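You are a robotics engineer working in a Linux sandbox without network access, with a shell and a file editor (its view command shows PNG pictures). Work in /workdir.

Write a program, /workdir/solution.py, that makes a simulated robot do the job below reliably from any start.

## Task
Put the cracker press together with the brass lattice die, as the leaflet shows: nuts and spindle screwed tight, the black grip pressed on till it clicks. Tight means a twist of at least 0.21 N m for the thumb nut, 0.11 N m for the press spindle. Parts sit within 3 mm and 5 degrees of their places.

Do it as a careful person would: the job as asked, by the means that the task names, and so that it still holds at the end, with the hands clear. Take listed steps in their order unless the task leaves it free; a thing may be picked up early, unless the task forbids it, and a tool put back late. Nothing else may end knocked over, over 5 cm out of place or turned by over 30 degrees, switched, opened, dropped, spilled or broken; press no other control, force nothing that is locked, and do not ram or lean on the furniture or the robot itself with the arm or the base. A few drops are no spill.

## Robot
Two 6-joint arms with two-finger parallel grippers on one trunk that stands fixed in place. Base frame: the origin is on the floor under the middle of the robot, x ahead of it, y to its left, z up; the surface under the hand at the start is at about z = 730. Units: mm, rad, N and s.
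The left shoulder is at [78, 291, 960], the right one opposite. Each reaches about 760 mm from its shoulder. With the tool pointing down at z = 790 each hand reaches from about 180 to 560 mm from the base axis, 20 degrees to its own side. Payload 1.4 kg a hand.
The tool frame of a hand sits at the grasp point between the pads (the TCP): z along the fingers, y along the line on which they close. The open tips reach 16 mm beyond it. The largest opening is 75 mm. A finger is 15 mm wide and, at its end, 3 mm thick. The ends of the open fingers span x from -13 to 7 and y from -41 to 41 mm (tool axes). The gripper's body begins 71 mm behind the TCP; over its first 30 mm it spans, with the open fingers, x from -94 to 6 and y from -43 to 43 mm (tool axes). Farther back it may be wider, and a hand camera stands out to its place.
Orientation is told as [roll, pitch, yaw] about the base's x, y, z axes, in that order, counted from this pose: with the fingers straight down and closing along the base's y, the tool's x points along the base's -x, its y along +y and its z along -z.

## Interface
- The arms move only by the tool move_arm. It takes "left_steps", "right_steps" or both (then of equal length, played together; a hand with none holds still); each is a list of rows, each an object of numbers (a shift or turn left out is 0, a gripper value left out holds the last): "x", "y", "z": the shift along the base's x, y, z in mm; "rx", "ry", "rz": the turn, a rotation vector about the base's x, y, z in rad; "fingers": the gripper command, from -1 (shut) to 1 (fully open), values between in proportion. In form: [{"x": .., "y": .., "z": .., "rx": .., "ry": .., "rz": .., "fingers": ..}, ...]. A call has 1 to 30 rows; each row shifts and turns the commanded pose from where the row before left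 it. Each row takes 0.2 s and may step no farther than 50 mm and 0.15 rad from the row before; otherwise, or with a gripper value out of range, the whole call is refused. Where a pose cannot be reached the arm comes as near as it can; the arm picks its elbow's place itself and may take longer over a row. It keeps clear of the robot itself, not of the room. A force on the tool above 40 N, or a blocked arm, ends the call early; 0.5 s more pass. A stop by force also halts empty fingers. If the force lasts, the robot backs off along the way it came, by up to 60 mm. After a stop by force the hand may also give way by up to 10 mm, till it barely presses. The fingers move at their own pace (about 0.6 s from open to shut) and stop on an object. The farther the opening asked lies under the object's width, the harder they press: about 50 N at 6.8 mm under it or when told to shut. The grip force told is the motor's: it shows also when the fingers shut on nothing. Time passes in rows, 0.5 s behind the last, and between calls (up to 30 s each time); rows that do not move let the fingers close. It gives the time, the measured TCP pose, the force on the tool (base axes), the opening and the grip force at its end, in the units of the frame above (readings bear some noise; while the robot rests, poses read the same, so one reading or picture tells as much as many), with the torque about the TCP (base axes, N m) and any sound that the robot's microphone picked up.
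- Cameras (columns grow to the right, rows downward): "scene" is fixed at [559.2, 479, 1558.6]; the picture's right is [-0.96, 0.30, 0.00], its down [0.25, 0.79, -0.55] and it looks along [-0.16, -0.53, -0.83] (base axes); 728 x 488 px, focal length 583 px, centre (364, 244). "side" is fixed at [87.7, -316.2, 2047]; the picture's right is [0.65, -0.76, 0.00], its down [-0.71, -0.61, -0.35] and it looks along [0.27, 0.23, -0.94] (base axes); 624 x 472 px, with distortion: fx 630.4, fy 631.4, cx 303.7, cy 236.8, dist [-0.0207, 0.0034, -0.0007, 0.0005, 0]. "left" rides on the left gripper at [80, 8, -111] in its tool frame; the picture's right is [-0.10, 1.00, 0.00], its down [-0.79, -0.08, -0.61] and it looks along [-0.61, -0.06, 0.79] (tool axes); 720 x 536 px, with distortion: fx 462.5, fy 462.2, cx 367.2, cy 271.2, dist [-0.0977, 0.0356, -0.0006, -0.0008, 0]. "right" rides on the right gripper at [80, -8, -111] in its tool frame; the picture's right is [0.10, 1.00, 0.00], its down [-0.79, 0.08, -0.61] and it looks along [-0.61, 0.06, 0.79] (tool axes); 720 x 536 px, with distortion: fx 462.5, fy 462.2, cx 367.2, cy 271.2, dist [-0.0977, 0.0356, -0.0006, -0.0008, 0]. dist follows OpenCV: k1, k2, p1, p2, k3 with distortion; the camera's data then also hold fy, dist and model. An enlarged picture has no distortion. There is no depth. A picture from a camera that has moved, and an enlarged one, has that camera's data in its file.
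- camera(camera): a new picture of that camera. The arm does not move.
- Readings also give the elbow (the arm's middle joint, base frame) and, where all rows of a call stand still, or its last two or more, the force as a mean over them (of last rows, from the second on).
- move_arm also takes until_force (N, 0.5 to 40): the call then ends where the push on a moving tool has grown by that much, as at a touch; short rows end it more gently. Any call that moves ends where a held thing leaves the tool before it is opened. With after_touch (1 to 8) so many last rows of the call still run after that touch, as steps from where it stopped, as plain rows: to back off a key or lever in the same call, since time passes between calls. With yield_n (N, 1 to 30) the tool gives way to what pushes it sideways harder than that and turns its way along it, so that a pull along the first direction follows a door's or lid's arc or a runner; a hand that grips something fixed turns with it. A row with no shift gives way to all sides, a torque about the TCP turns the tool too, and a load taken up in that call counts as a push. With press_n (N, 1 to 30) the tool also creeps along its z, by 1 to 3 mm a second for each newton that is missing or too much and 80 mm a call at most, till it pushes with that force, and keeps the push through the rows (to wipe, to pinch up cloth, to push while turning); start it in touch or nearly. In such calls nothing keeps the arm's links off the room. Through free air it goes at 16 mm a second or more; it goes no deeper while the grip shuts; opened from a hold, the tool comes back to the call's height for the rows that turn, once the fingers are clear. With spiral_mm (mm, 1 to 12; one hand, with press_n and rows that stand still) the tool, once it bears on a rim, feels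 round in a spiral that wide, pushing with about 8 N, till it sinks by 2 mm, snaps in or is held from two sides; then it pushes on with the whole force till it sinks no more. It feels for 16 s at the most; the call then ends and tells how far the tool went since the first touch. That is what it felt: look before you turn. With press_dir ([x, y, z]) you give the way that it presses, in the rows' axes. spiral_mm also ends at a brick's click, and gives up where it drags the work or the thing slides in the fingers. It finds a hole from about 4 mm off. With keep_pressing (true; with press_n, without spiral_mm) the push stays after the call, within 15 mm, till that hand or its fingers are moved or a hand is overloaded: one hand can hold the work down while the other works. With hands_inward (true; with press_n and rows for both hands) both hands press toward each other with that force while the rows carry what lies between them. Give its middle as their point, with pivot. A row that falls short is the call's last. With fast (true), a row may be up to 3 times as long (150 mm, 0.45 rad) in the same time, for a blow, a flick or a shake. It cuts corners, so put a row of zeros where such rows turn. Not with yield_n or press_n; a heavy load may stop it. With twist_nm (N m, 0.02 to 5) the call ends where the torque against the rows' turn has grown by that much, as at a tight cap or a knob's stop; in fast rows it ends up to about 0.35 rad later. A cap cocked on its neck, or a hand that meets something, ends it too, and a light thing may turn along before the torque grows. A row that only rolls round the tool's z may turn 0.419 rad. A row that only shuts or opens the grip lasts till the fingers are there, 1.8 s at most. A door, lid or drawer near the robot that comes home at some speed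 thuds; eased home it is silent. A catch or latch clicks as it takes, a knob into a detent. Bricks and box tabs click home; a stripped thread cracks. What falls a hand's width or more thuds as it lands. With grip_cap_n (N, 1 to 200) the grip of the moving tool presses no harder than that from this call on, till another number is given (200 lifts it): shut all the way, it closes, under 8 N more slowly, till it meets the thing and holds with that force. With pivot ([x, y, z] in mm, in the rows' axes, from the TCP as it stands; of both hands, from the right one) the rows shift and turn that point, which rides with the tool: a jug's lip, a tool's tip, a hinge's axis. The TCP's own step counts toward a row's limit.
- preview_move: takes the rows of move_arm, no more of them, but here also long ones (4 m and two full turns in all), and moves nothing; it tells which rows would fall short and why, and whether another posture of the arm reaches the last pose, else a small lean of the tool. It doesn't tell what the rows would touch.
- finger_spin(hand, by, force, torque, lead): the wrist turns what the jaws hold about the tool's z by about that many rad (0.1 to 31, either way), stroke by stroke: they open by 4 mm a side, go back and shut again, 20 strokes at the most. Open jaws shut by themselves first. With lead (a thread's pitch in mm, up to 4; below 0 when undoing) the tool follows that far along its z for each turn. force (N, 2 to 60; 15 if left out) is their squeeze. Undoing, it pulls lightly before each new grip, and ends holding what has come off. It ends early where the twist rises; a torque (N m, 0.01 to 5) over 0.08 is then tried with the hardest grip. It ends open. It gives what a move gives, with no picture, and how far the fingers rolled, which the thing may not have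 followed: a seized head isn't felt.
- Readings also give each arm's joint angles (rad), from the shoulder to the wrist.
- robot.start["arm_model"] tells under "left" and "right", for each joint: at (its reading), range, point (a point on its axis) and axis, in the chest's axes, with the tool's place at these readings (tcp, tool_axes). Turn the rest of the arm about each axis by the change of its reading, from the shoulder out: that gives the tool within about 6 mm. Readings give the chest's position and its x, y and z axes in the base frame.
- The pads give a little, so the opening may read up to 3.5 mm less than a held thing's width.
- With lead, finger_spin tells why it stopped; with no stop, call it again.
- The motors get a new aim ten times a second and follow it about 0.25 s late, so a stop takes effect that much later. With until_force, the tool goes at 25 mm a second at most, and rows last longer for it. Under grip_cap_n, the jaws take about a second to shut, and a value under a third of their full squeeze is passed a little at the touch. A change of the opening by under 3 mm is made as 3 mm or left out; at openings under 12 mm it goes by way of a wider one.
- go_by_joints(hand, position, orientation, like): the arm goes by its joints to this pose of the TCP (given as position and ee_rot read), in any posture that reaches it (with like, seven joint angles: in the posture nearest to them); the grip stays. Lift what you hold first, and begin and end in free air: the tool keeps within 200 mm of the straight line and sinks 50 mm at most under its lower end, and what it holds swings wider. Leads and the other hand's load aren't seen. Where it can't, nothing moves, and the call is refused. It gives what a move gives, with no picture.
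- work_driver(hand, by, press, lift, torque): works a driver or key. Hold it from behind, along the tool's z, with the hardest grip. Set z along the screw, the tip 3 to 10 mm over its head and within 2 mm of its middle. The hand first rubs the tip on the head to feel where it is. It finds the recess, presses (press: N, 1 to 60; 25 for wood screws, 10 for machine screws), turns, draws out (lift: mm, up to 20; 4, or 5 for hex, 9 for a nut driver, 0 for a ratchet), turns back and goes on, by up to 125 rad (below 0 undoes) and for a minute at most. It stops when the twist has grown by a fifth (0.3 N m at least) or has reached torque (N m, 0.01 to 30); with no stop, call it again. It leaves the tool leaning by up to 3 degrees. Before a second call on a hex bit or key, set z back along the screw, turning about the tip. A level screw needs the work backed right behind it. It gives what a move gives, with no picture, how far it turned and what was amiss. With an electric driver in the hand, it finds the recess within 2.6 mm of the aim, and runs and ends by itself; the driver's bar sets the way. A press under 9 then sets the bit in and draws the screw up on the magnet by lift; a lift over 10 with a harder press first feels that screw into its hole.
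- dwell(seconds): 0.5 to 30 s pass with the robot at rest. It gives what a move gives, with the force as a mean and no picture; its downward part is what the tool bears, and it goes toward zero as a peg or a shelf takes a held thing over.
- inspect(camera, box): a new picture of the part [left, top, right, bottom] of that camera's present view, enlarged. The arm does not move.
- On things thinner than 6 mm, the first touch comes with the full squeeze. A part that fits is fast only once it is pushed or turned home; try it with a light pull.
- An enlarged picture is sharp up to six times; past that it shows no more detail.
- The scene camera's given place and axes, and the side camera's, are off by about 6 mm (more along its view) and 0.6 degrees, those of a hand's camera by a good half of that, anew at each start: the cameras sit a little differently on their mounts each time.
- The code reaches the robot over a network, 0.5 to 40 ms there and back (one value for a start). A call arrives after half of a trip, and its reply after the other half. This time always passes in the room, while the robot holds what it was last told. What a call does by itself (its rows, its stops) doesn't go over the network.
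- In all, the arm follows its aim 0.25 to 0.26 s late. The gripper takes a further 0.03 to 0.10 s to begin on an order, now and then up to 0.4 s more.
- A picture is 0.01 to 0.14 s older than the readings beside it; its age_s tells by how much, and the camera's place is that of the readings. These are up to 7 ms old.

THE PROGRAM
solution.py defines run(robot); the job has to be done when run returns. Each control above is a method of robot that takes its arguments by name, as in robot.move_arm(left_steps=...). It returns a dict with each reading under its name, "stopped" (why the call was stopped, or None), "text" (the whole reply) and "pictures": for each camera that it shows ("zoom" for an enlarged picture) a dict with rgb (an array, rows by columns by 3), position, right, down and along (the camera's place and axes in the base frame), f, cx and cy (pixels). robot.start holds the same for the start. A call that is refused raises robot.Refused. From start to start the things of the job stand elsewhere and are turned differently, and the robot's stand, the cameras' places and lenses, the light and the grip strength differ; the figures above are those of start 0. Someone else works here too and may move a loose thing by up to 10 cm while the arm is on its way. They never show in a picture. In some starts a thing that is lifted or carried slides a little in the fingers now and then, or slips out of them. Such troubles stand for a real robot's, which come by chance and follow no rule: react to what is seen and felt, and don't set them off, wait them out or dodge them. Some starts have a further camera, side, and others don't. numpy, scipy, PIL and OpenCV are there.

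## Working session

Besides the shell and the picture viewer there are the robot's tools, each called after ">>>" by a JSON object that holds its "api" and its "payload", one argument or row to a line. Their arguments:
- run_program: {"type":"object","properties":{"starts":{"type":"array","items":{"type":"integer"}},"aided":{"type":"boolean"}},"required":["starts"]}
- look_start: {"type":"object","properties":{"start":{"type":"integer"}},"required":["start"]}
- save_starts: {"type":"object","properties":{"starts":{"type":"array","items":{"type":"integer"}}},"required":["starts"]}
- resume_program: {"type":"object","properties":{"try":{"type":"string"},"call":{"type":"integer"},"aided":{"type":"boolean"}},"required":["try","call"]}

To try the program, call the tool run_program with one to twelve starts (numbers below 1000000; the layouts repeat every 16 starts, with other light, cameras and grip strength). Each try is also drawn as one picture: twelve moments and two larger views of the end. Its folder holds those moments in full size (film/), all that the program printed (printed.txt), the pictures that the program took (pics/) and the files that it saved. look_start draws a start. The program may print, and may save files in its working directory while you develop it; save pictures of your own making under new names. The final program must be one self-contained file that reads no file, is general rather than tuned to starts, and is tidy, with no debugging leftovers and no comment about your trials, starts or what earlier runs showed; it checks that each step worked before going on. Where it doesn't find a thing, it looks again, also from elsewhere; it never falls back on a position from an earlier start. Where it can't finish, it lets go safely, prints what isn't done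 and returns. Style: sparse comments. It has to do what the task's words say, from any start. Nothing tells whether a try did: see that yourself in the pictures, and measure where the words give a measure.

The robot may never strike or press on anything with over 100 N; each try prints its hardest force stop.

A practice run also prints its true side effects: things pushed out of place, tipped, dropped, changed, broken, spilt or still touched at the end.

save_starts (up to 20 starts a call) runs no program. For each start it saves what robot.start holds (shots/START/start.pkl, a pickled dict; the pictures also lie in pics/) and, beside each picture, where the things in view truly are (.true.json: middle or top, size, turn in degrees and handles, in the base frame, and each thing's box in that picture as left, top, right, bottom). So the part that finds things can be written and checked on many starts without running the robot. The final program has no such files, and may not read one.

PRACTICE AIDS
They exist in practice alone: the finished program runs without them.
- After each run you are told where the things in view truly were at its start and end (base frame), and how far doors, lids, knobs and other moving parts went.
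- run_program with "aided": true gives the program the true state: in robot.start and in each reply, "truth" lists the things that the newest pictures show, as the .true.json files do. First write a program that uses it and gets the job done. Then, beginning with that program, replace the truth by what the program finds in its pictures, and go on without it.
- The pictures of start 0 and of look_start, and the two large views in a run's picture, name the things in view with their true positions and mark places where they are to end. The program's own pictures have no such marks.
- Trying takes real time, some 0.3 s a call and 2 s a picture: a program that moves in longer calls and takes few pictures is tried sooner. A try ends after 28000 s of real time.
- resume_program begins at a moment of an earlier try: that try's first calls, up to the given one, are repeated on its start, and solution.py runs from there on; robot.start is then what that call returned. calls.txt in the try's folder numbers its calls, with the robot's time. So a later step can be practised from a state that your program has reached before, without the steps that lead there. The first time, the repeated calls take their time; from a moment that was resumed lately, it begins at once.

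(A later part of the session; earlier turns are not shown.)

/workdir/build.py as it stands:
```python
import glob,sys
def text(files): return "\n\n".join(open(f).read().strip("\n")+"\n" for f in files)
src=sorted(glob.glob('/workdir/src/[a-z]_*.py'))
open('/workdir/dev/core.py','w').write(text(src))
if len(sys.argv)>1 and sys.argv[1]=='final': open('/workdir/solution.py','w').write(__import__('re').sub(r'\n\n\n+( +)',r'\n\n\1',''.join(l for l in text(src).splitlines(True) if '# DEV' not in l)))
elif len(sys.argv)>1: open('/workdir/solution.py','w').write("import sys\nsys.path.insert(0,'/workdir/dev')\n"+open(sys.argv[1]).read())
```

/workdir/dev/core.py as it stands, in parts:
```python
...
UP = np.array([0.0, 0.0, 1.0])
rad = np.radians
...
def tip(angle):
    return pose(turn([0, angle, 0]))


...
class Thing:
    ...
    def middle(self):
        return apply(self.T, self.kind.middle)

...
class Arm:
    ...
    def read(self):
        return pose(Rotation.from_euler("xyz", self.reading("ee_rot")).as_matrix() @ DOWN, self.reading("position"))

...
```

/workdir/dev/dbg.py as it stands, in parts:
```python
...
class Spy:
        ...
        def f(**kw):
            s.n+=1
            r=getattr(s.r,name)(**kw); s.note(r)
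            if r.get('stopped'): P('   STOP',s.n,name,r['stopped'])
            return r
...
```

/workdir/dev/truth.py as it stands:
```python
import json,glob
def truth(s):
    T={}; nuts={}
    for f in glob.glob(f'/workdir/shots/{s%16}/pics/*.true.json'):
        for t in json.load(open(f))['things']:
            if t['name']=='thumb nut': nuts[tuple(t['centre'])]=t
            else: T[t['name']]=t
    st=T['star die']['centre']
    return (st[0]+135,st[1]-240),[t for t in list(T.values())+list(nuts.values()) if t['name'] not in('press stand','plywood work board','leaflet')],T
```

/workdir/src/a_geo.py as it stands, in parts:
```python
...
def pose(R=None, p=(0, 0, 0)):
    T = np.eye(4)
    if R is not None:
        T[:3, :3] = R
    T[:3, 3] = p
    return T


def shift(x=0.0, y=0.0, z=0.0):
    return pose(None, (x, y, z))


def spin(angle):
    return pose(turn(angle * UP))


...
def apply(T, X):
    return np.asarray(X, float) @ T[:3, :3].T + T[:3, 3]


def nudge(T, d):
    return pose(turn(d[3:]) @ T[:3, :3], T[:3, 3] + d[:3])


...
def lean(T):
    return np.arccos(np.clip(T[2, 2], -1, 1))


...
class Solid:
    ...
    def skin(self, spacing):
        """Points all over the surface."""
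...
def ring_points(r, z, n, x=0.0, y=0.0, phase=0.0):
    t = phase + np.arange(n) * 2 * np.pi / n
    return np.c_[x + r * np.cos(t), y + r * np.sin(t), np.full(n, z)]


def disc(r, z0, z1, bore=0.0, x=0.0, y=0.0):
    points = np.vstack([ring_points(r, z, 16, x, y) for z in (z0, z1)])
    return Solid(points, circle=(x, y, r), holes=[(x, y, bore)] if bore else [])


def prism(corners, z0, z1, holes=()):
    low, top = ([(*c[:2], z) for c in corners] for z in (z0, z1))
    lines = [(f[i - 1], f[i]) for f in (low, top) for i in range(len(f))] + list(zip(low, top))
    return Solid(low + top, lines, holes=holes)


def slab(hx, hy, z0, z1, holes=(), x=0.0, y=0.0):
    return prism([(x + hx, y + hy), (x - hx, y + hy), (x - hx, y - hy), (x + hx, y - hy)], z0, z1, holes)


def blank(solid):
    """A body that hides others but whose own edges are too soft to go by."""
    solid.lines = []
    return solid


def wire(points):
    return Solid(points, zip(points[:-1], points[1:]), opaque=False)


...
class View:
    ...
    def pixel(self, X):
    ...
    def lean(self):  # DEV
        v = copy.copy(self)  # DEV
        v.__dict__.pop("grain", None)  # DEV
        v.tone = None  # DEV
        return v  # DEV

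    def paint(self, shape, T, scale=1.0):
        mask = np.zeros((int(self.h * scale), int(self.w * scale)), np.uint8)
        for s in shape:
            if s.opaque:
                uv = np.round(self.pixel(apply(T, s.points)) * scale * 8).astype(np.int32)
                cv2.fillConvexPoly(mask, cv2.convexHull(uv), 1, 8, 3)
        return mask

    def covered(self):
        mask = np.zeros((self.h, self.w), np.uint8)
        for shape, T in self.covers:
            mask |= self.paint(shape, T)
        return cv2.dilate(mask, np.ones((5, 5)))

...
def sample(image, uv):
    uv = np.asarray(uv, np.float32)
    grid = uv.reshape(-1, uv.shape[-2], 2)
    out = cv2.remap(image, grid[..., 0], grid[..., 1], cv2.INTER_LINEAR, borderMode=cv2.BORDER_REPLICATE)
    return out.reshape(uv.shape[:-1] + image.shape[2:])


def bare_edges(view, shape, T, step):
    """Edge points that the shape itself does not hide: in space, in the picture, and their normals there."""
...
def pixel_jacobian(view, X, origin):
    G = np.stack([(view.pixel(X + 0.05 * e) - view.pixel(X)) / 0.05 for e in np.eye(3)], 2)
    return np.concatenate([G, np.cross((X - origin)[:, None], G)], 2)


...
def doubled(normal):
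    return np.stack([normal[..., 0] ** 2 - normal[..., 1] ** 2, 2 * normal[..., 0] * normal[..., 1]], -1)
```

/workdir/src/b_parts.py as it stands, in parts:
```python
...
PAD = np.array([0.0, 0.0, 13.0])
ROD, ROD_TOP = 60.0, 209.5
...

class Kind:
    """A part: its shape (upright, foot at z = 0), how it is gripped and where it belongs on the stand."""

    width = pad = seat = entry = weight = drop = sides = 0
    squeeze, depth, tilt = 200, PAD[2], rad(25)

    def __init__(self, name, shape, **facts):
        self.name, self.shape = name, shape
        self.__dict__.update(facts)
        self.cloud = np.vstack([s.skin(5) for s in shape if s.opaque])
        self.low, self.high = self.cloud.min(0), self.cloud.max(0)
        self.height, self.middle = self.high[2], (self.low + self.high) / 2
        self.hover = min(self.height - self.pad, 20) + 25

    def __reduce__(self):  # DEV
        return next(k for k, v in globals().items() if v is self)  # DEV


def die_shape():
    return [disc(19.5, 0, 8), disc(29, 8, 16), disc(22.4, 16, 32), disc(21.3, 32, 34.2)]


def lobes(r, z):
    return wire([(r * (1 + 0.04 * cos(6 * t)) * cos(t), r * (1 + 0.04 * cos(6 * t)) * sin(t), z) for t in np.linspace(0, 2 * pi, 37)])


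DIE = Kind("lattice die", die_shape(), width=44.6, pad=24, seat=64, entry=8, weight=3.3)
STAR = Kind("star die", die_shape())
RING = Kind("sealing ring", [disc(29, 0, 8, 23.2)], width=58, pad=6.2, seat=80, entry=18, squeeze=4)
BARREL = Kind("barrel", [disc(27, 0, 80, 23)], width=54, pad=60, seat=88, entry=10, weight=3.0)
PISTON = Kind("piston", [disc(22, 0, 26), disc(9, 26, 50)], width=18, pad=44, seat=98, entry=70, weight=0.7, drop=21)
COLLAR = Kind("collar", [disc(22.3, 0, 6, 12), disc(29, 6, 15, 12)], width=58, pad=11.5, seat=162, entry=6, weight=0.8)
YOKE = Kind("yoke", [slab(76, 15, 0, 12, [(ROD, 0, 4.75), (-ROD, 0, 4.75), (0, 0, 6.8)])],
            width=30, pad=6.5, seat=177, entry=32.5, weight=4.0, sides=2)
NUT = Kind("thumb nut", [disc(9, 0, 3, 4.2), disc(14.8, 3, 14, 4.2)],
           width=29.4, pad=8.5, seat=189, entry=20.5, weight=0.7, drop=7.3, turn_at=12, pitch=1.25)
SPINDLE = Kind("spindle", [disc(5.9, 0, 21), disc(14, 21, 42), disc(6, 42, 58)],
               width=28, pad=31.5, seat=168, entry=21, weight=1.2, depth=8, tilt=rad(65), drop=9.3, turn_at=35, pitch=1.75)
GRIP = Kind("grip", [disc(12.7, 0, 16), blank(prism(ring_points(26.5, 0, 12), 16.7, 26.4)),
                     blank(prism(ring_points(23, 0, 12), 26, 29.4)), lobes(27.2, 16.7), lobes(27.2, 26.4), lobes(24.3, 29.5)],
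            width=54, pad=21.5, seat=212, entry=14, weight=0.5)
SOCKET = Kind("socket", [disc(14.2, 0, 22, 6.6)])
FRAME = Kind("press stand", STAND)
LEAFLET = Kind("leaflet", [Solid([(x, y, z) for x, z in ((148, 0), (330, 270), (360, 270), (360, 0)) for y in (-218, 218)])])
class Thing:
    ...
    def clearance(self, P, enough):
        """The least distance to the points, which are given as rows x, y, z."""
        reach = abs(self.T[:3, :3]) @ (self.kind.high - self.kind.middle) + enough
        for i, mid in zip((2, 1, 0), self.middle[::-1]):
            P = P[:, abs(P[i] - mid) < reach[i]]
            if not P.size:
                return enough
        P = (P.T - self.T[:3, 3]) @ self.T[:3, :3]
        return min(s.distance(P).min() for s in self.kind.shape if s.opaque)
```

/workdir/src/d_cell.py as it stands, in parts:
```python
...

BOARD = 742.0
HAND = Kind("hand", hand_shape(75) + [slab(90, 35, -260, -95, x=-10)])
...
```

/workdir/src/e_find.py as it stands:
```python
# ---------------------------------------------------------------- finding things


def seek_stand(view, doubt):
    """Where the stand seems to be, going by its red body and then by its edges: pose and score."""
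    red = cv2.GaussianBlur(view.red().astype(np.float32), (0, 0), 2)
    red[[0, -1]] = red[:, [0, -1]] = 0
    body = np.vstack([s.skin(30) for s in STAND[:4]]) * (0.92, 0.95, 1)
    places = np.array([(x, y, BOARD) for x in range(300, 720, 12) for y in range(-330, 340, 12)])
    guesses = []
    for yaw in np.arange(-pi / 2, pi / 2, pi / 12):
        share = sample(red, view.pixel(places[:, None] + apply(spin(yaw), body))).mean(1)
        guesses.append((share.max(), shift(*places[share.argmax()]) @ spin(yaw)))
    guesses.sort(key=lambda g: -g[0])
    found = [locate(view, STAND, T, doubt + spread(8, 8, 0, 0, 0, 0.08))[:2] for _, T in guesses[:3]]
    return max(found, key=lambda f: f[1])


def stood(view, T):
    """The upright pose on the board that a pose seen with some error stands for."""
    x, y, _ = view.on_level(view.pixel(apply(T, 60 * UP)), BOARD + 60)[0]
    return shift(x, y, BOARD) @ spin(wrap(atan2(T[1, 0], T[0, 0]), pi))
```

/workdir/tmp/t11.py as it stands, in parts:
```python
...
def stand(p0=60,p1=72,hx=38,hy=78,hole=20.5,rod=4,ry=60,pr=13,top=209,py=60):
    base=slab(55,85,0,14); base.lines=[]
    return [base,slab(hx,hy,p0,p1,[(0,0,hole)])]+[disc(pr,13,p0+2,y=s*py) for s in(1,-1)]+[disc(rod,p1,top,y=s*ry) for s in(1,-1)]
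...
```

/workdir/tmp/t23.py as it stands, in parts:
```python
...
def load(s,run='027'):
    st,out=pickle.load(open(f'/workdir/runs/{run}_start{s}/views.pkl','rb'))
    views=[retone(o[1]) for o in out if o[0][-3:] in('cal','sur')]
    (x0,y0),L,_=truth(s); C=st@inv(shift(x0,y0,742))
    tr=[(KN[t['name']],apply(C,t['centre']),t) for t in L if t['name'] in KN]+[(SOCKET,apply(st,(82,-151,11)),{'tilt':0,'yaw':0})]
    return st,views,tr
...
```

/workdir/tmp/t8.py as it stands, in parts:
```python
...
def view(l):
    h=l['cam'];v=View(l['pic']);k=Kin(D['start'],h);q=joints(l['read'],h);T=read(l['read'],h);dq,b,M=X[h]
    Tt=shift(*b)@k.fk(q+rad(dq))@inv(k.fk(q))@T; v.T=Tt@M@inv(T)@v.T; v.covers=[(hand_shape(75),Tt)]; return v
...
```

View /workdir/tmp/a.png

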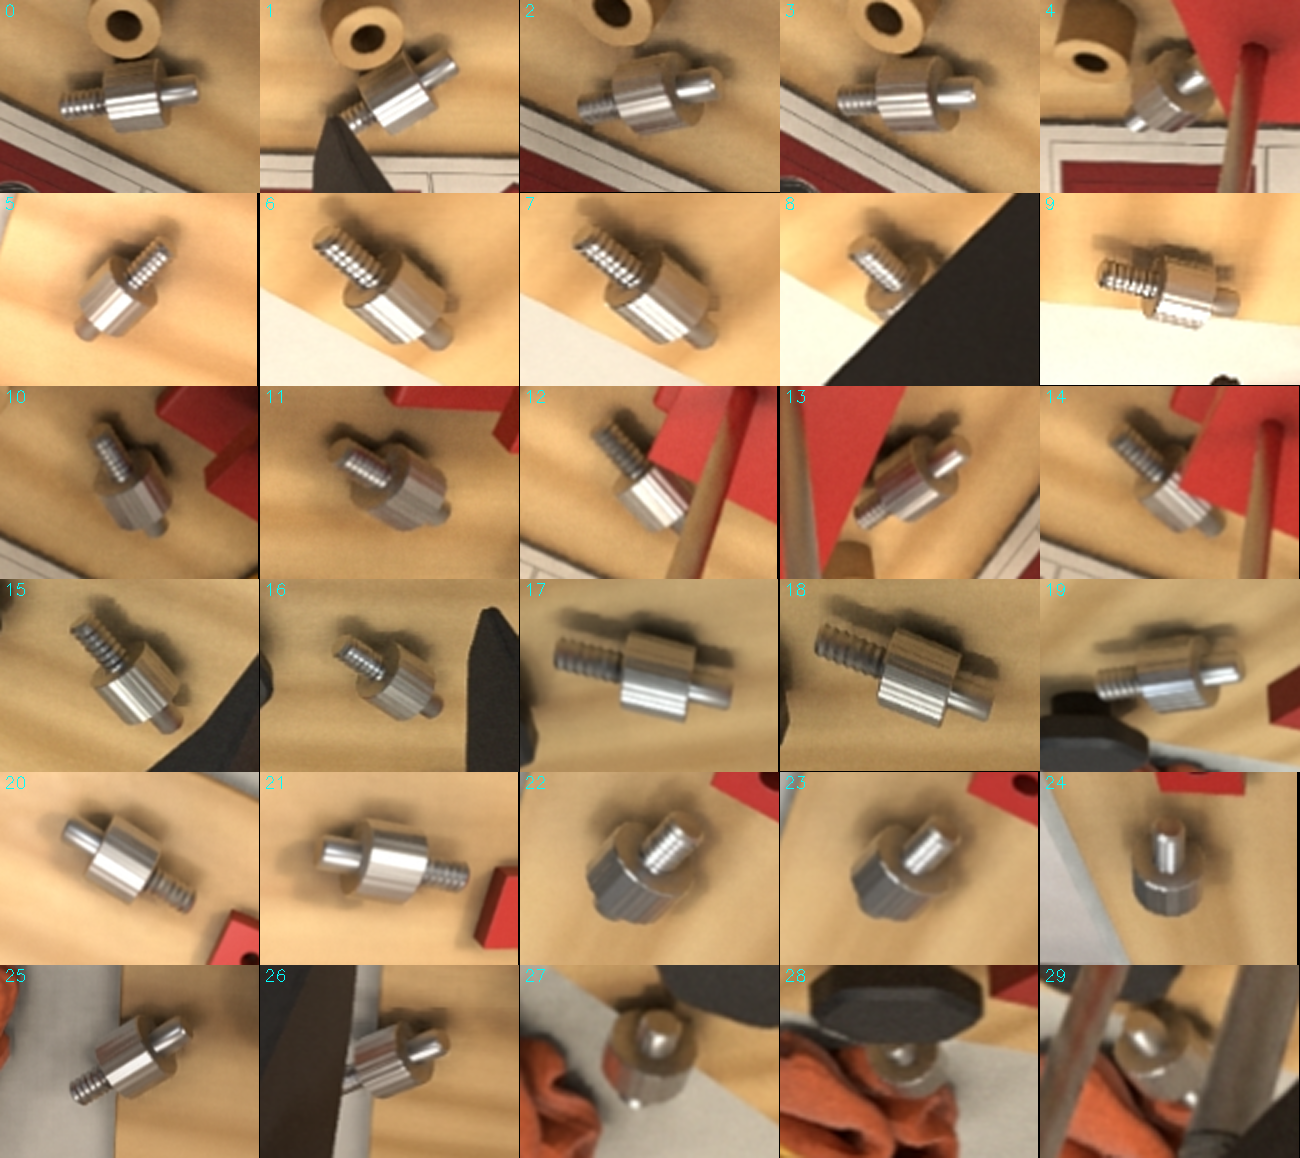

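```bash
cd /workdir; python3 - <<'E'
p='src/b_parts.py'; s=open(p).read()
old=s[s.index("class Kind:"):s.index("FRAME = Kind")]
new='''class Kind:
    """A part: its shape (upright, foot at z = 0), its looks, how it is gripped and where it belongs on the stand."""

    width = pad = seat = entry = weight = drop = sides = lies = 0
    squeeze, depth, tilt, marks = 200, PAD[2], rad(25), []

    def __init__(self, name, shape, **facts):
        self.name, self.shape = name, shape
        self.__dict__.update(facts)
        self.cloud = np.vstack([s.skin(5) for s in shape if s.opaque])
        self.low, self.high = self.cloud.min(0), self.cloud.max(0)
        self.height, self.middle = self.high[2], (self.low + self.high) / 2
        self.hover = min(self.height - self.pad, 20) + 25

    def distance(self, P):
        return np.min([s.distance(P) for s in self.shape if s.opaque], axis=0)

    @cached_property
    def core(self):
        P = np.mgrid[tuple(slice(a + 1.5, b, 2.5) for a, b in zip(self.low, self.high))].reshape(3, -1).T
        P = P[self.distance(P) < -1.2]
        return P[::len(P) // 150 + 1]

    def __reduce__(self):  # DEV
        return next(k for k, v in globals().items() if v is self)  # DEV


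def die_shape():
    return [disc(19.5, 0, 8), disc(29, 8, 16), disc(22.4, 16, 32), disc(21.3, 32, 34.2)]


def lobes(r, z):
    points = ring_points(r, z, 36)
    points[:, :2] *= 1 + 0.04 * np.cos(np.arange(36) * pi / 3)[:, None]
    return wire([*points, points[0]])


def streaks(r, z0, z1, n):
    return [wire(ends) for ends in zip(ring_points(r, z0, n), ring_points(r, z1, n))]


def ridges(r, levels):
    return [wire([*ring_points(r, z, 8), (r, 0, z)]) for z in levels]


# Tints: logarithms of brightness, red over green and green over blue, against the board's.
BRASS, STEEL, BLACK = (-0.45, 0.12, 0.62), (-0.15, -0.13, -0.26), (-0.92, -0.15, -0.3)

DIE = Kind("lattice die", die_shape(), tint=BRASS, width=44.6, pad=24, seat=64, entry=8, weight=3.3)
STAR = Kind("star die", die_shape(), tint=STEEL)
RING = Kind("sealing ring", [disc(29, 0, 8, 23.2)], tint=(-0.45, 0.55, 0.3), width=58, pad=6.2, seat=80, entry=18, squeeze=4)
BARREL = Kind("barrel", [disc(27, 0, 80, 23)], tint=(-0.45, 0.02, 0.0), width=54, pad=60, seat=88, entry=10, weight=3.0)
PISTON = Kind("piston", [disc(22, 0, 26), disc(9, 26, 50)], tint=(0.05, -0.14, -0.25),
              width=18, pad=44, seat=98, entry=70, weight=0.7, drop=21)
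COLLAR = Kind("collar", [disc(22.3, 0, 6, 12), disc(29, 6, 15, 12)], tint=BLACK, width=58, pad=11.5, seat=162, entry=6, weight=0.8)
YOKE = Kind("yoke", [slab(76, 15, 0, 12, [(ROD, 0, 4.75), (-ROD, 0, 4.75), (0, 0, 6.8)])], tint=(-0.9, 0.8, -0.24),
            width=30, pad=6.5, seat=177, entry=32.5, weight=4.0, sides=2)
NUT = Kind("thumb nut", [disc(9, 0, 3, 4.2), disc(14.8, 3, 14, 4.2)], tint=BRASS,
           width=29.4, pad=8.5, seat=189, entry=20.5, weight=0.7, drop=7.3, turn_at=12, pitch=1.25)
SPINDLE = Kind("spindle", [disc(5.9, 0, 21), disc(14, 21, 42), disc(6, 42, 58)], tint=STEEL, lies=pi / 2,
               marks=streaks(14, 22, 41, 14) + streaks(6, 44, 57, 7) + ridges(6.4, range(2, 19, 3)),
               width=28, pad=31.5, seat=168, entry=21, weight=1.2, depth=8, tilt=rad(65), drop=9.3, turn_at=35, pitch=1.75)
GRIP = Kind("grip", [disc(12.7, 0, 16), blank(prism(ring_points(26.5, 0, 12), 16.7, 26.4)),
                     blank(prism(ring_points(23, 0, 12), 26, 29.4)), lobes(27.2, 16.7), lobes(27.2, 26.4), lobes(24.3, 29.5)],
            tint=BLACK, width=54, pad=21.5, seat=212, entry=14, weight=0.5)
SOCKET = Kind("socket", [disc(14.2, 0, 22, 6.6)], tint=(-0.4, 0.08, 0.1))
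'''
s=s.replace(old,new)
s=s.replace('''        P = (P.T - self.T[:3, 3]) @ self.T[:3, :3]
        return min(s.distance(P).min() for s in self.kind.shape if s.opaque)''','''        return self.kind.distance((P.T - self.T[:3, 3]) @ self.T[:3, :3]).min()''')
open(p,'w').write(s)
E
cat >> src/e_find.py <<'E'


def square(half, step=2.5):
    g = np.arange(-half, half, step)
    return np.stack(np.meshgrid(g, g, [0], indexing="ij"), -1).reshape(-1, 3)


def rest(kind, tilt, yaw=0.0, level=0.0):
    """A part's pose with its middle over the origin and its lowest point at the level."""
    T = spin(yaw) @ tip(tilt) @ shift(*-kind.middle)
    return shift(z=level - apply(T, kind.cloud)[:, 2].min()) @ T


@lru_cache(maxsize=None)
def rests(kind, odd=False):
    """How a part usually lies, or else how it may when it has fallen over or off the board."""
    def ways(tilt, level):
        if kind is YOKE:
            return [rest(kind, 0, a, level) for a in np.arange(18) * pi / 18 if tilt == 0]
        n = 1 if tilt in (0, pi) else 16 if kind.lies else 10
        return [rest(kind, tilt, a, level) for a in np.arange(n) * 2 * pi / n]

    if not odd:
        return ways(kind.lies, 0)
    places = [(t, z) for t in (0, pi / 2, pi) for z in (0, TABLE - BOARD) if (t, z) != (kind.lies, 0)]
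    return [T for t, z in places + [(0.6, TABLE - BOARD)] * (kind is NUT) for T in ways(t, z)]


class Survey:
    """Finds parts by how their edges and colours agree over several views."""

    def __init__(self, views, stand, known):
        self.views, self.stand, self.known = views, stand, list(known)
        for v in views:
            free = 1 - v.covered()
            for thing in known:
                free &= 1 - cv2.dilate(v.paint(thing.kind.shape, thing.T), np.ones((7, 7)))
            free[[0, -1]] = free[:, [0, -1]] = 0
            v.field = np.dstack([2 * cv2.GaussianBlur(v.grain, (0, 0), 2), np.ones_like(free)]) * free[..., None]
            r, g, b = cv2.split(np.log(cv2.GaussianBlur(v.rgb, (0, 0), 1).astype(np.float32) + 6))
            v.tints = np.dstack([g, r - g, g - b])
            board = (v.paint([slab(160, 290, -1, 0, x=-20)], shift(*stand[:3, 3])) & free) > 0
            v.wood = np.median(v.tints[board][::7], axis=0) if board.sum() > 5000 else None

    def share(self, view, thing):
        """How much of a thing the view has in sight."""
        return sample(view.field, view.pixel(apply(thing.T, thing.kind.core)))[:, 2].mean()

    def votes(self, kind, T, offsets, views=None):
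        total, mid = np.zeros((len(offsets), 2)), apply(T, kind.middle)
        for v in views or self.views:
            if norm(mid - v.eye) > 540 or sample(v.field, v.pixel(mid + offsets[::len(offsets) // 61 + 1]))[:, 2].mean() < 0.08:
                continue
            X, uv, normal = bare_edges(v, kind.shape + kind.marks, T, 7)
            X, uv, normal = (a[np.linspace(0, len(X) - 1, 56).astype(int)] for a in (X, uv, normal))
            J = pixel_jacobian(v, np.vstack([X, mid]), mid)[:, :, :3]
            U = (offsets @ (J[:-1] - J[-1]).reshape(-1, 3).T).reshape(len(offsets), -1, 2)
            U += uv - v.pixel(mid) + v.pixel(mid + offsets)[:, None]
            weights = np.zeros((len(X), 3, 2), np.float32)
            weights[:, :2, 0], weights[:, 2, 1] = doubled(normal), 1
            found = cv2.remap(v.field, U.astype(np.float32), None, cv2.INTER_NEAREST)
            total += found.reshape(len(offsets), -1) @ weights.reshape(-1, 2) / len(X)
        return total[:, 0] / (total[:, 1] + 0.1 + 0.6 * (len(views or self.views) > 1))

    def likeness(self, thing):
        """How well the colours there suit the part, from 0 to 1."""
        X = apply(thing.T, thing.kind.core)
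        seen = [np.median(sample(v.tints, v.pixel(X)), axis=0) - v.wood for v in self.views
                if v.wood is not None and self.share(v, thing) > 0.7]
        if not seen:
            return 0.0
        return np.exp(-0.5 * np.sum(((np.median(seen, axis=0) - thing.kind.tint) / (0.45, 0.22, 0.24)) ** 2))

    def candidates(self, kind, odd):
        xs, ys = (-150, -30, 90), range(-300 - 120 * odd, 301, 120)
        poses, offsets, corner = rests(kind, odd), square(60), self.stand[:3, 3] + (xs[0] - 60, ys[0] - 60, 0)
        maps = np.array([np.block([[self.votes(kind, shift(*self.stand[:3, 3] + (x, y, 0)) @ T, offsets).reshape(48, 48)
                                    for y in ys] for x in xs]) for T in poses])
        best = maps.max(0)
        peaks = np.argwhere((best == cv2.dilate(best, np.ones((13, 13)))) & (best > 0.15))
        for i, j in sorted(peaks, key=lambda p: -best[tuple(p)])[:20]:
            thing = Thing(kind, shift(*corner + (2.5 * i, 2.5 * j, 0)) @ poses[maps[:, i, j].argmax()])
            yield best[i, j], self.likeness(thing), thing

    def best_views(self, thing, n=4):
        shown = [v for v in self.views if self.share(v, thing) > 0.7]
        return sorted(shown, key=lambda v: norm(v.eye - thing.middle) / v.f[0])[:n]
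E
sed -i 's/^BOARD = 742.0/TABLE, BOARD = 730.0, 742.0/' src/d_cell.py
python3 build.py
cat > tmp/t26.py <<'E'
import sys; sys.path[:0]=['/workdir/dev','/workdir/tmp']
from t23 import *
def name(T,k,tr):
    mid=apply(T,k.middle); kk,p,t=min(tr,key=lambda t:norm(t[1][:2]-mid[:2])); d=norm(p[:2]-mid[:2])
    return f"{kk.name.split()[0 if 'die' in kk.name else -1][:4] if d<40 else '-'}{d:.0f}"
if __name__=='__main__':
  for s in map(int,sys.argv[1:]):
    st,views,tr=load(s); t0=time.time()
    S=Survey(views,st,[Thing(FRAME,st),Thing(LEAFLET,st)])
    print(s,round(time.time()-t0,1))
    for k,odd in [(k,False) for k in(DIE,STAR,RING,BARREL,PISTON,COLLAR,YOKE,NUT,SPINDLE,GRIP,SOCKET)]+[(NUT,True)]*(s in(17,23,28,30)):
        t0=time.time()
        C=sorted(S.candidates(k,odd),key=lambda c:-c[0]*c[1])
        print('  ',k.name.ljust(13),*[f"{m:.2f}*{l:.2f}:{name(t.T,k,tr)}".ljust(17) for m,l,t in C[:4]],round(time.time()-t0,1))
E
python3 tmp/t26.py 17 23 > tmp/o1 & python3 tmp/t26.py 30 20; wait; cat tmp/o1
```

```text
30 0.5
   lattice die   0.83*0.54:latt2   0.41*0.04:ring8   0.19*0.05:barr9   0.25*0.03:nut14   1.1
   star die      0.81*0.87:star1   0.51*0.99:pist6   0.19*0.97:-99     0.19*0.89:-52     1.0
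   sealing ring  1.36*0.67:ring1   0.61*0.11:latt2   0.50*0.01:grip4   0.31*0.02:-58     1.0
   barrel        1.01*0.99:barr1   0.30*0.79:latt2   0.33*0.68:grip3   0.31*0.66:ring1   1.0
   piston        0.94*0.99:pist1   0.25*0.98:-83     0.39*0.52:star4   0.21*0.80:-54     1.0
   collar        0.94*0.97:coll1   0.58*0.51:star1   0.44*0.41:grip8   0.71*0.14:ring5   1.0
   yoke          0.69*0.79:yoke0   0.48*0.95:-59     0.41*0.81:-59     0.38*0.00:-57     21.2
   thumb nut     0.90*0.91:nut1    0.36*0.92:nut6    0.40*0.52:latt17  0.44*0.15:sock7   1.2
   spindle       0.45*0.94:spin2   0.25*0.93:-86     0.23*0.95:-78     0.23*0.78:-41     19.1
   grip          0.74*0.99:grip1   0.54*0.99:coll13  0.65*0.50:star3   0.28*0.59:-53     1.3
   socket        0.83*0.92:sock1   0.41*0.87:ring9   0.26*0.92:nut30   0.32*0.65:-44     1.4
   thumb nut     0.61*0.94:nut2    0.51*0.75:nut6    0.71*0.30:latt15  0.72*0.02:star15  39.7
20 0.7
   lattice die   0.87*0.91:latt2   0.25*0.06:nut14   0.25*0.05:barr22  0.38*0.03:ring7   1.4
   star die      0.82*0.88:star2   0.51*0.91:pist4   0.26*0.99:-56     0.23*0.93:-53     1.3
   sealing ring  1.35*0.71:ring1   0.51*0.08:latt2   0.34*0.04:barr13  0.59*0.02:star3   1.2
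   barrel        0.95*0.94:barr1   0.39*0.86:ring3   0.31*0.99:-54     0.32*0.71:grip1   1.3
   piston        0.84*1.00:pist0   0.31*0.92:-58     0.53*0.48:star3   0.23*0.81:-111    1.3
   collar        0.90*0.90:coll2   0.57*0.34:star5   0.46*0.39:grip12  0.44*0.18:pist3   1.2
   yoke          0.62*0.96:yoke4   0.39*0.67:-59     0.39*0.60:-58     0.41*0.00:yoke36  22.6
   thumb nut     0.97*0.98:nut1    0.94*0.88:nut1    0.48*0.15:sock6   0.46*0.02:ring7   1.3
   spindle       0.37*0.87:spin8   0.26*0.97:-80     0.26*0.91:-69     0.26*0.88:-57     17.1
   grip          0.89*1.00:grip2   0.48*0.99:coll6   0.63*0.43:star2   0.22*0.35:-106    1.0
   socket        0.89*0.94:sock4   0.39*0.71:ring6   0.29*0.56:star14  0.29*0.53:spin4   1.0
17 0.5
   lattice die   0.86*0.46:latt1   0.28*0.07:nut9    0.24*0.05:barr6   0.45*0.03:ring2   2.0
   star die      0.72*0.84:star4   0.58*1.00:pist6   0.21*0.99:-118    0.45*0.42:ring2   2.0
   sealing ring  1.28*0.90:ring1   0.63*0.10:latt1   0.28*0.04:barr5   0.50*0.02:star4   2.0
   barrel        0.92*0.98:barr1   0.37*0.93:latt1   0.33*0.89:ring1   0.30*0.78:grip13  2.0
   piston        0.91*0.99:pist1   0.34*0.76:star11  0.26*0.88:spin8   0.19*0.96:-99     1.5
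   collar        0.76*0.99:coll1   0.44*0.72:grip8   0.55*0.43:star1   0.45*0.21:pist1   1.6
   yoke          0.89*0.87:yoke1   0.52*0.73:-59     0.31*0.00:-59     0.32*0.00:yoke36  20.4
   thumb nut     0.94*0.93:nut1    0.48*0.13:sock6   0.46*0.07:latt16  0.27*0.03:spin17  1.2
   spindle       0.44*0.99:spin7   0.32*0.99:-108    0.28*0.94:-85     0.26*0.84:-56     19.3
   grip          0.74*0.99:grip0   0.47*0.97:coll18  0.54*0.50:star4   0.24*0.58:-55     1.3
   socket        0.83*0.88:sock4   0.29*0.89:spin19  0.38*0.65:ring6   0.42*0.49:nut5    1.7
   thumb nut     0.66*0.99:nut1    0.57*0.99:nut2    0.57*0.18:latt17  0.52*0.12:ring19  48.5
23 0.8
   lattice die   0.81*0.51:latt1   0.54*0.02:ring3   0.24*0.04:barr6   0.23*0.03:ring39  1.4
   star die      0.79*0.79:star2   0.54*0.98:pist6   0.54*0.45:ring3   0.23*0.98:-92     1.4
   sealing ring  1.29*0.90:ring1   0.28*0.12:-104    0.57*0.06:latt3   0.36*0.03:-54     1.4
   barrel        0.81*0.97:barr1   0.26*0.83:latt3   0.29*0.63:ring5   0.22*0.72:-64     1.5
   piston        0.86*0.96:pist1   0.33*0.92:-53     0.30*0.95:-91     0.42*0.46:star1   1.4
   collar        0.91*0.92:coll1   0.56*0.57:star2   0.42*0.52:grip7   0.21*0.59:-64     1.3
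   yoke          0.89*0.98:yoke2   0.44*0.87:-60     0.45*0.83:-60     0.38*0.00:-48     22.5
   thumb nut     0.88*0.97:nut2    0.46*0.15:sock6   0.34*0.17:latt13  0.37*0.08:latt16  2.0
   spindle       0.40*0.92:spin2   0.28*0.97:-55     0.27*0.92:-49     0.25*0.96:ring39  9.9
   grip          0.68*0.99:grip1   0.54*0.98:coll16  0.67*0.57:star4   0.30*0.36:-69     0.4
   socket        0.84*0.85:sock4   0.42*0.65:ring6   0.44*0.56:spin4   0.61*0.28:nut4    0.4
   thumb nut     0.67*0.73:nut6    0.52*0.86:nut2    0.68*0.24:latt15  0.59*0.14:sock7   12.5
```

```bash
cd /workdir; python3 - <<'E'
p='src/e_find.py'; s=open(p).read()
old=s[s.index("class Survey:"):]
new='''def likeness(kind, tints):
    miss = np.minimum(tints, (9, 0.9, 0.7)) - np.array(kind.tint)
    return np.exp(-0.5 * ((miss / (0.45, 0.22, 0.24)) ** 2).sum(-1))


class Survey:
    """Finds parts by how their edges and colours agree over several views."""

    def __init__(self, views, centre, known):
        self.views, self.centre, self.known = views, centre, list(known)
        for v in views:
            v.free = 1 - v.covered().astype(np.float32)
            v.free[[0, -1]] = v.free[:, [0, -1]] = 0
            for thing in known:
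                self.mask(v, thing)
            r, g, b = cv2.split(np.log(cv2.GaussianBlur(v.rgb, (0, 0), 1).astype(np.float32) + 6))
            v.tints = np.dstack([g, r - g, g - b])
            board = v.paint([slab(160, 290, -1, 0, x=-20)], shift(*centre)) * v.free > 0
            v.tints -= np.median(v.tints[board if board.sum() > 3000 else v.free > 0][::7], axis=0)
            v.busy = cv2.GaussianBlur(norm(v.grain, axis=2), (0, 0), 2)
            v.flow = np.dstack([2 * cv2.GaussianBlur(v.grain, (0, 0), 2), np.ones_like(v.free)]) * v.free[..., None]

    @staticmethod
    def mask(view, thing):
        view.free *= 1 - cv2.dilate(view.paint(thing.kind.shape, thing.T), np.ones((7, 7)))

    def share(self, view, thing):
        """How much of a thing the view has in sight."""
        X = apply(thing.T, thing.kind.core)
        return sample(view.flow, view.pixel(X))[:, 2].mean() * (norm(X[0] - view.eye) < 560)

    def best_views(self, thing, n):
        def merit(v):
            return self.share(v, thing) ** 2 * v.f[0] / norm(v.eye - thing.middle)
        return sorted((v for v in self.views if self.share(v, thing) > 0.5), key=merit)[:-n - 1:-1]

    def votes(self, views, kind, T, offsets):
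        """How well a part's edges agree with the views, for each shift from a pose."""
        total, mid = np.zeros((len(offsets), 2)), apply(T, kind.middle)
        for v in views:
            X, uv, normal = bare_edges(v, kind.shape + kind.marks, T, 7)
            X, uv, normal = (a[np.linspace(0, len(X) - 1, 64).astype(int)] for a in (X, uv, normal))
            J = pixel_jacobian(v, np.vstack([X, mid]), mid)
            U = (offsets @ (J[:-1] - J[-1])[..., :3].reshape(-1, 3).T).reshape(len(offsets), -1, 2)
            U += uv - v.pixel(mid) + v.pixel(mid + offsets)[:, None]
            weights = np.zeros((len(X), 3, 2), np.float32)
            weights[:, :2, 0], weights[:, 2, 1] = doubled(normal), 1
            found = cv2.remap(v.flow, U.astype(np.float32), None, cv2.INTER_NEAREST)
            total += found.reshape(len(offsets), -1) @ weights.reshape(-1, 2) / len(X)
        return total[:, 0] / (total[:, 1] + 0.1 * len(views) + 0.05)

    def chart(self, kind, odd, tile):
        """Where in a square a part may lie: by its edges if it can lie only one way, else by its colour."""
        T, offsets = shift(*tile) @ rests(kind)[0], square(60)
        X = apply(T, kind.middle) + offsets - 4 * odd * UP
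        views = [v for v in self.views if norm(X.mean(0) - v.eye) < 540 and sample(v.free, v.pixel(X[::37])).mean() > 0.08]
        if not odd and len(rests(kind)) == 1:
            return self.votes(views, kind, T, offsets).reshape(48, 48)
        total, weight = np.zeros(len(X)), 0.5
        for v in views:
            uv = v.pixel(X)
            free = sample(v.free, uv)
            total, weight = total + free * sample(v.busy, uv) * likeness(kind, sample(v.tints, uv)), weight + free
        return (total / weight).reshape(48, 48)

    def places(self, kind, odd):
        xs, ys = (-150, -30, 90), range(-300 - 120 * odd, 301, 120)
        chart = np.block([[self.chart(kind, odd, self.centre + (x, y, 0)) for y in ys] for x in xs])
        if odd or len(rests(kind)) > 1:
            chart = cv2.GaussianBlur(chart, (0, 0), max(kind.high - kind.low) / 11)
        peaks = np.argwhere((chart == cv2.dilate(chart, np.ones((13, 13)))) & (chart > 0.4 * chart.max()))
        peaks = sorted(peaks, key=lambda p: -chart[tuple(p)])[:5]
        return [self.centre + (xs[0] - 60 + 2.5 * i, ys[0] - 60 + 2.5 * j, 0) for i, j in peaks]

    def pin(self, kind, place, poses, reach):
        """The best of some ways to lie, near a place: its merit and the thing."""
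        views = self.best_views(Thing(kind, shift(*place) @ poses[0]), 5)
        found, offsets = [], square(reach)
        for T in poses if views else ():
            votes = self.votes(views, kind, shift(*place) @ T, offsets)
            found.append((votes.max(), shift(*place + offsets[votes.argmax()]) @ T))
        best = 0.0, None
        for vote, T in sorted(found, key=lambda f: -f[0])[:3]:
            if vote > 0.8 * best[0]:
                best = max(best, self.polish(views, kind, T, vote), key=lambda f: f[0])
        if best[1] is None:
            return best
        X = apply(best[1].T, kind.core)
        tints = [np.median(sample(v.tints, v.pixel(X)), axis=0) for v in views]
        best[1].tints = np.median(tints, axis=0)  # DEV
        return best[0] * likeness(kind, np.median(tints, axis=0)) ** 0.5, best[1]

    def polish(self, views, kind, T, vote):
        """Climb to the best agreement by small turns about the part's middle."""
        level = abs(abs(T[2, 2]) - 0.8) > 0.1
        axes = [UP] * bool(abs(T[2, 2]) < 0.99 or kind.sides) + [np.cross(UP, T[:3, 2]) * 2] * (not level)
        offsets = square(2.1, 1)
        if not level:
            offsets = np.vstack([offsets + z * UP for z in (-1.5, 0, 1.5)])
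        for step in (0.15, 0.08, 0.04, 0.02):
            for w in [0 * UP] + [s * step * axis for axis in axes for s in (1, -1)]:
                mid = shift(*kind.middle)
                trial = nudge(T @ mid, np.r_[0, 0, 0, w]) @ inv(mid)
                votes = self.votes(views, kind, trial, offsets)
                if votes.max() > vote:
                    vote, T = votes.max(), shift(*offsets[votes.argmax()]) @ trial
        return vote, Thing(kind, T)
'''
s=s.replace(old,new)
open(p,'w').write(s)
E
python3 build.py
cat > tmp/t26.py <<'E'
import os; os.environ['OPENBLAS_NUM_THREADS']='1'
import sys; sys.path[:0]=['/workdir/dev','/workdir/tmp']
from t23 import *
cv2.setNumThreads(1)
def name(T,k,tr):
    mid=apply(T,k.middle); kk,p,t=min(tr,key=lambda t:norm(t[1][:2]-mid[:2])); d=norm(p-mid)
    return f"{kk.name.split()[0 if 'die' in kk.name else -1][:4] if d<40 else '-'}{d:.0f}"
if __name__=='__main__':
  for s in map(int,sys.argv[1:]):
    st,views,tr=load(s); t0=time.time()
    S=Survey(views,st[:3,3],[Thing(FRAME,st),Thing(LEAFLET,st)])
    print(s,round(time.time()-t0,1))
    for k,odd in [(k,False) for k in(DIE,STAR,RING,YOKE,NUT,SPINDLE,GRIP)]+[(NUT,True)]*(s in(17,23,28,30)):
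        t0=time.time()
        C=[S.pin(k,p,rests(k)+(rests(k,True) if odd else []),6 if len(rests(k))==1 and not odd else 14 if k is not YOKE else 25) for p in S.places(k,odd)]
        C=[c for c in C if c[1]]
        print('  ',k.name.ljust(13),*[f"{m:.2f}:{name(t.T,k,tr)}/{np.degrees(lean(t.T)):.0f}".ljust(15) for m,t in C],max(C,key=lambda c:c[0])[1].tints,round(time.time()-t0,1))
E
python3 tmp/t26.py 17 23 16 > tmp/o1 & python3 tmp/t26.py 30 20 28; wait; cat tmp/o1
```

```text
30 0.7
   lattice die   0.02:star1/0    0.86:latt1/0    0.01:grip7/0    0.01:pist9/0    0.01:coll11/0   [-0.58  0.15  0.78] 0.7
   star die      0.80:star1/0    0.01:latt1/0    0.28:grip7/0    0.47:pist9/0    0.19:coll11/0   [-0.39 -0.12 -0.26] 0.7
   sealing ring  1.16:ring1/0    0.07:star13/0   0.19:latt13/0   0.01:coll5/0    [-0.56  0.54  0.49] 0.5
   yoke          0.40:yoke34/0   [-1.05  0.86 -0.26] 0.2
   thumb nut     0.88:nut1/0     0.00:-60/0      0.00:-60/0      0.38:latt19/0   0.18:sock9/0    [-0.1   0.08  0.58] 0.6
   spindle       0.19:pist13/90  0.49:spin1/90   0.28:-113/90    0.26:-80/90     0.32:yoke40/90  [-0.28 -0.08 -0.22] 0.8
   grip          0.41:star3/0    0.75:grip1/0    0.00:latt3/0    0.46:coll16/0   0.11:pist11/0   [-0.87 -0.17 -0.32] 0.6
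   thumb nut     0.73:latt24/49  0.40:latt12/43  0.56:nut6/90    0.88:nut0/0     0.12:-109/52    [-0.09  0.07  0.58] 1.3
20 0.8
   lattice die   0.03:star1/0    0.86:latt2/0    0.01:grip11/0   0.01:pist11/0   0.01:coll16/0   [-0.43  0.07  0.54] 0.7
   star die      0.89:star1/0    0.04:latt2/0    0.30:grip11/0   0.57:pist11/0   0.27:coll16/0   [-0.41 -0.09 -0.24] 0.7
   sealing ring  1.16:ring0/0    0.09:star14/0   0.02:coll3/0    [-0.5   0.53  0.5 ] 0.5
   yoke          0.60:-59/0      [-0.96  0.83 -0.26] 0.2
   thumb nut     0.98:nut1/0     0.97:nut0/0     0.03:grip21/0   0.07:ring8/0    0.00:-58/0      [-0.22  0.08  0.61] 0.6
   spindle       0.25:pist14/90  0.44:spin6/90   0.28:-64/90     0.27:-58/90     0.31:-150/90    [-0.36 -0.07 -0.27] 0.7
   grip          0.95:grip1/0    0.41:star4/0    0.49:coll10/0   0.00:latt4/0    0.16:pist11/0   [-0.87 -0.16 -0.31] 0.5
28 0.5
   lattice die   0.04:star1/0    0.48:latt1/0    0.02:grip13/0   0.11:ring13/0   0.01:coll12/0   [-0.58  0.09  0.51] 0.6
   star die      0.80:star1/0    0.03:latt1/0    0.21:grip13/0   0.36:ring13/0   0.21:coll12/0   [-0.43 -0.09 -0.21] 0.7
   sealing ring  1.33:ring1/0    0.04:star13/0   0.02:coll4/0    0.08:nut10/0    [-0.48  0.49  0.4 ] 0.5
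   yoke          1.13:yoke1/0    [-0.94  0.87 -0.23] 0.2
   thumb nut     0.82:nut2/0     0.43:nut16/0    0.00:-61/0      0.00:-60/0      0.01:coll15/0   [-0.28  0.08  0.48] 0.6
   spindle       0.20:pist12/90  0.12:-84/90     0.47:spin7/90   0.31:-101/90    [-0.35 -0.13 -0.26] 0.8
   grip          0.44:star4/0    0.78:grip1/0    0.03:latt4/0    0.15:ring16/0   0.18:pist12/0   [-0.89 -0.16 -0.31] 0.5
   thumb nut     0.54:latt36/30  0.76:nut2/0     0.49:-127/44    1.01:nut8/34    [-0.37  0.2   0.77] 0.7
17 0.7
   lattice die   0.81:latt0/0    0.02:star1/0    0.01:pist11/0   0.01:grip10/0   0.08:ring13/0   [-0.63  0.21  0.87] 0.7
   star die      0.01:latt0/0    0.86:star1/0    0.64:pist11/0   0.28:grip10/0   0.31:ring13/0   [-0.39 -0.11 -0.26] 0.7
   sealing ring  1.28:ring1/0    0.17:latt13/0   0.03:coll3/0    0.07:star13/0   [-0.37  0.48  0.36] 0.5
   yoke          1.07:yoke1/0    [-1.07  0.89 -0.22] 0.2
   thumb nut     0.86:nut1/0     0.54:nut10/0    0.37:latt19/0   0.00:-62/0      0.06:ring13/0   [-0.19  0.07  0.6 ] 0.6
   spindle       0.20:pist14/90  0.48:spin6/90   0.38:-120/90    0.20:star8/90   0.27:-52/90     [-0.16 -0.11 -0.24] 1.0
   grip          0.81:grip1/0    0.00:latt3/0    0.42:star3/0    0.12:ring27/0   0.56:coll18/0   [-0.85 -0.16 -0.32] 0.6
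   thumb nut     0.36:latt14/44  0.77:latt23/44  0.85:nut1/0     0.07:-72/33     0.96:nut2/29    [-0.3   0.1   0.67] 1.1
23 0.8
   lattice die   0.02:star1/0    0.83:latt1/0    0.09:ring13/0   0.01:grip8/0    0.01:pist9/0    [-0.62  0.17  0.84] 0.7
   star die      0.76:star1/0    0.01:latt1/0    0.44:ring13/0   0.25:grip8/0    0.47:pist9/0    [-0.47 -0.13 -0.25] 0.7
   sealing ring  1.30:ring1/0    0.06:star13/0   0.03:coll3/0    0.16:latt13/0   [-0.5   0.5   0.39] 0.5
   yoke          0.41:-59/0      [-1.07  0.78 -0.26] 0.2
   thumb nut     0.96:nut0/0     0.00:-59/0      0.06:ring9/0    0.00:-61/0      0.19:sock7/0    [-0.4   0.11  0.57] 0.6
   spindle       0.42:spin1/90   0.16:pist12/90  0.25:-124/90    0.37:-47/90     0.15:-78/90     [-0.27 -0.13 -0.26] 0.9
   grip          0.44:star5/0    0.72:grip1/0    0.00:latt2/0    0.41:coll18/0   0.13:pist11/0   [-0.88 -0.17 -0.32] 0.6
   thumb nut     0.64:latt24/37  0.63:latt20/34  0.96:nut1/0     0.73:nut8/33    0.38:-55/34     [-0.4   0.11  0.57] 1.1
16 0.5
   lattice die   0.03:star0/0    0.93:latt0/0    0.01:grip8/0    0.02:pist10/0   0.10:ring16/0   [-0.49  0.12  0.65] 0.7
   star die      0.91:star0/0    0.02:latt0/0    0.32:grip8/0    0.57:pist10/0   0.31:ring16/0   [-0.34 -0.11 -0.24] 0.6
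   sealing ring  1.20:ring0/0    0.08:star14/0   0.03:coll3/0    0.17:latt13/0   [-0.55  0.54  0.48] 0.5
   yoke          1.07:yoke0/0    [-1.03  0.88 -0.24] 0.2
   thumb nut     0.93:nut1/0     0.81:nut1/0     0.00:-60/0      0.00:-60/0      0.20:sock8/0    [-0.31  0.12  0.63] 0.6
   spindle       0.15:pist14/90  0.45:spin2/90   0.26:-116/90    0.27:star20/90  [-0.26 -0.11 -0.26] 0.7
   grip          0.87:grip0/0    0.39:star3/0    0.00:latt4/0    0.47:coll12/0   0.14:ring21/0   [-0.88 -0.17 -0.33] 0.5
```

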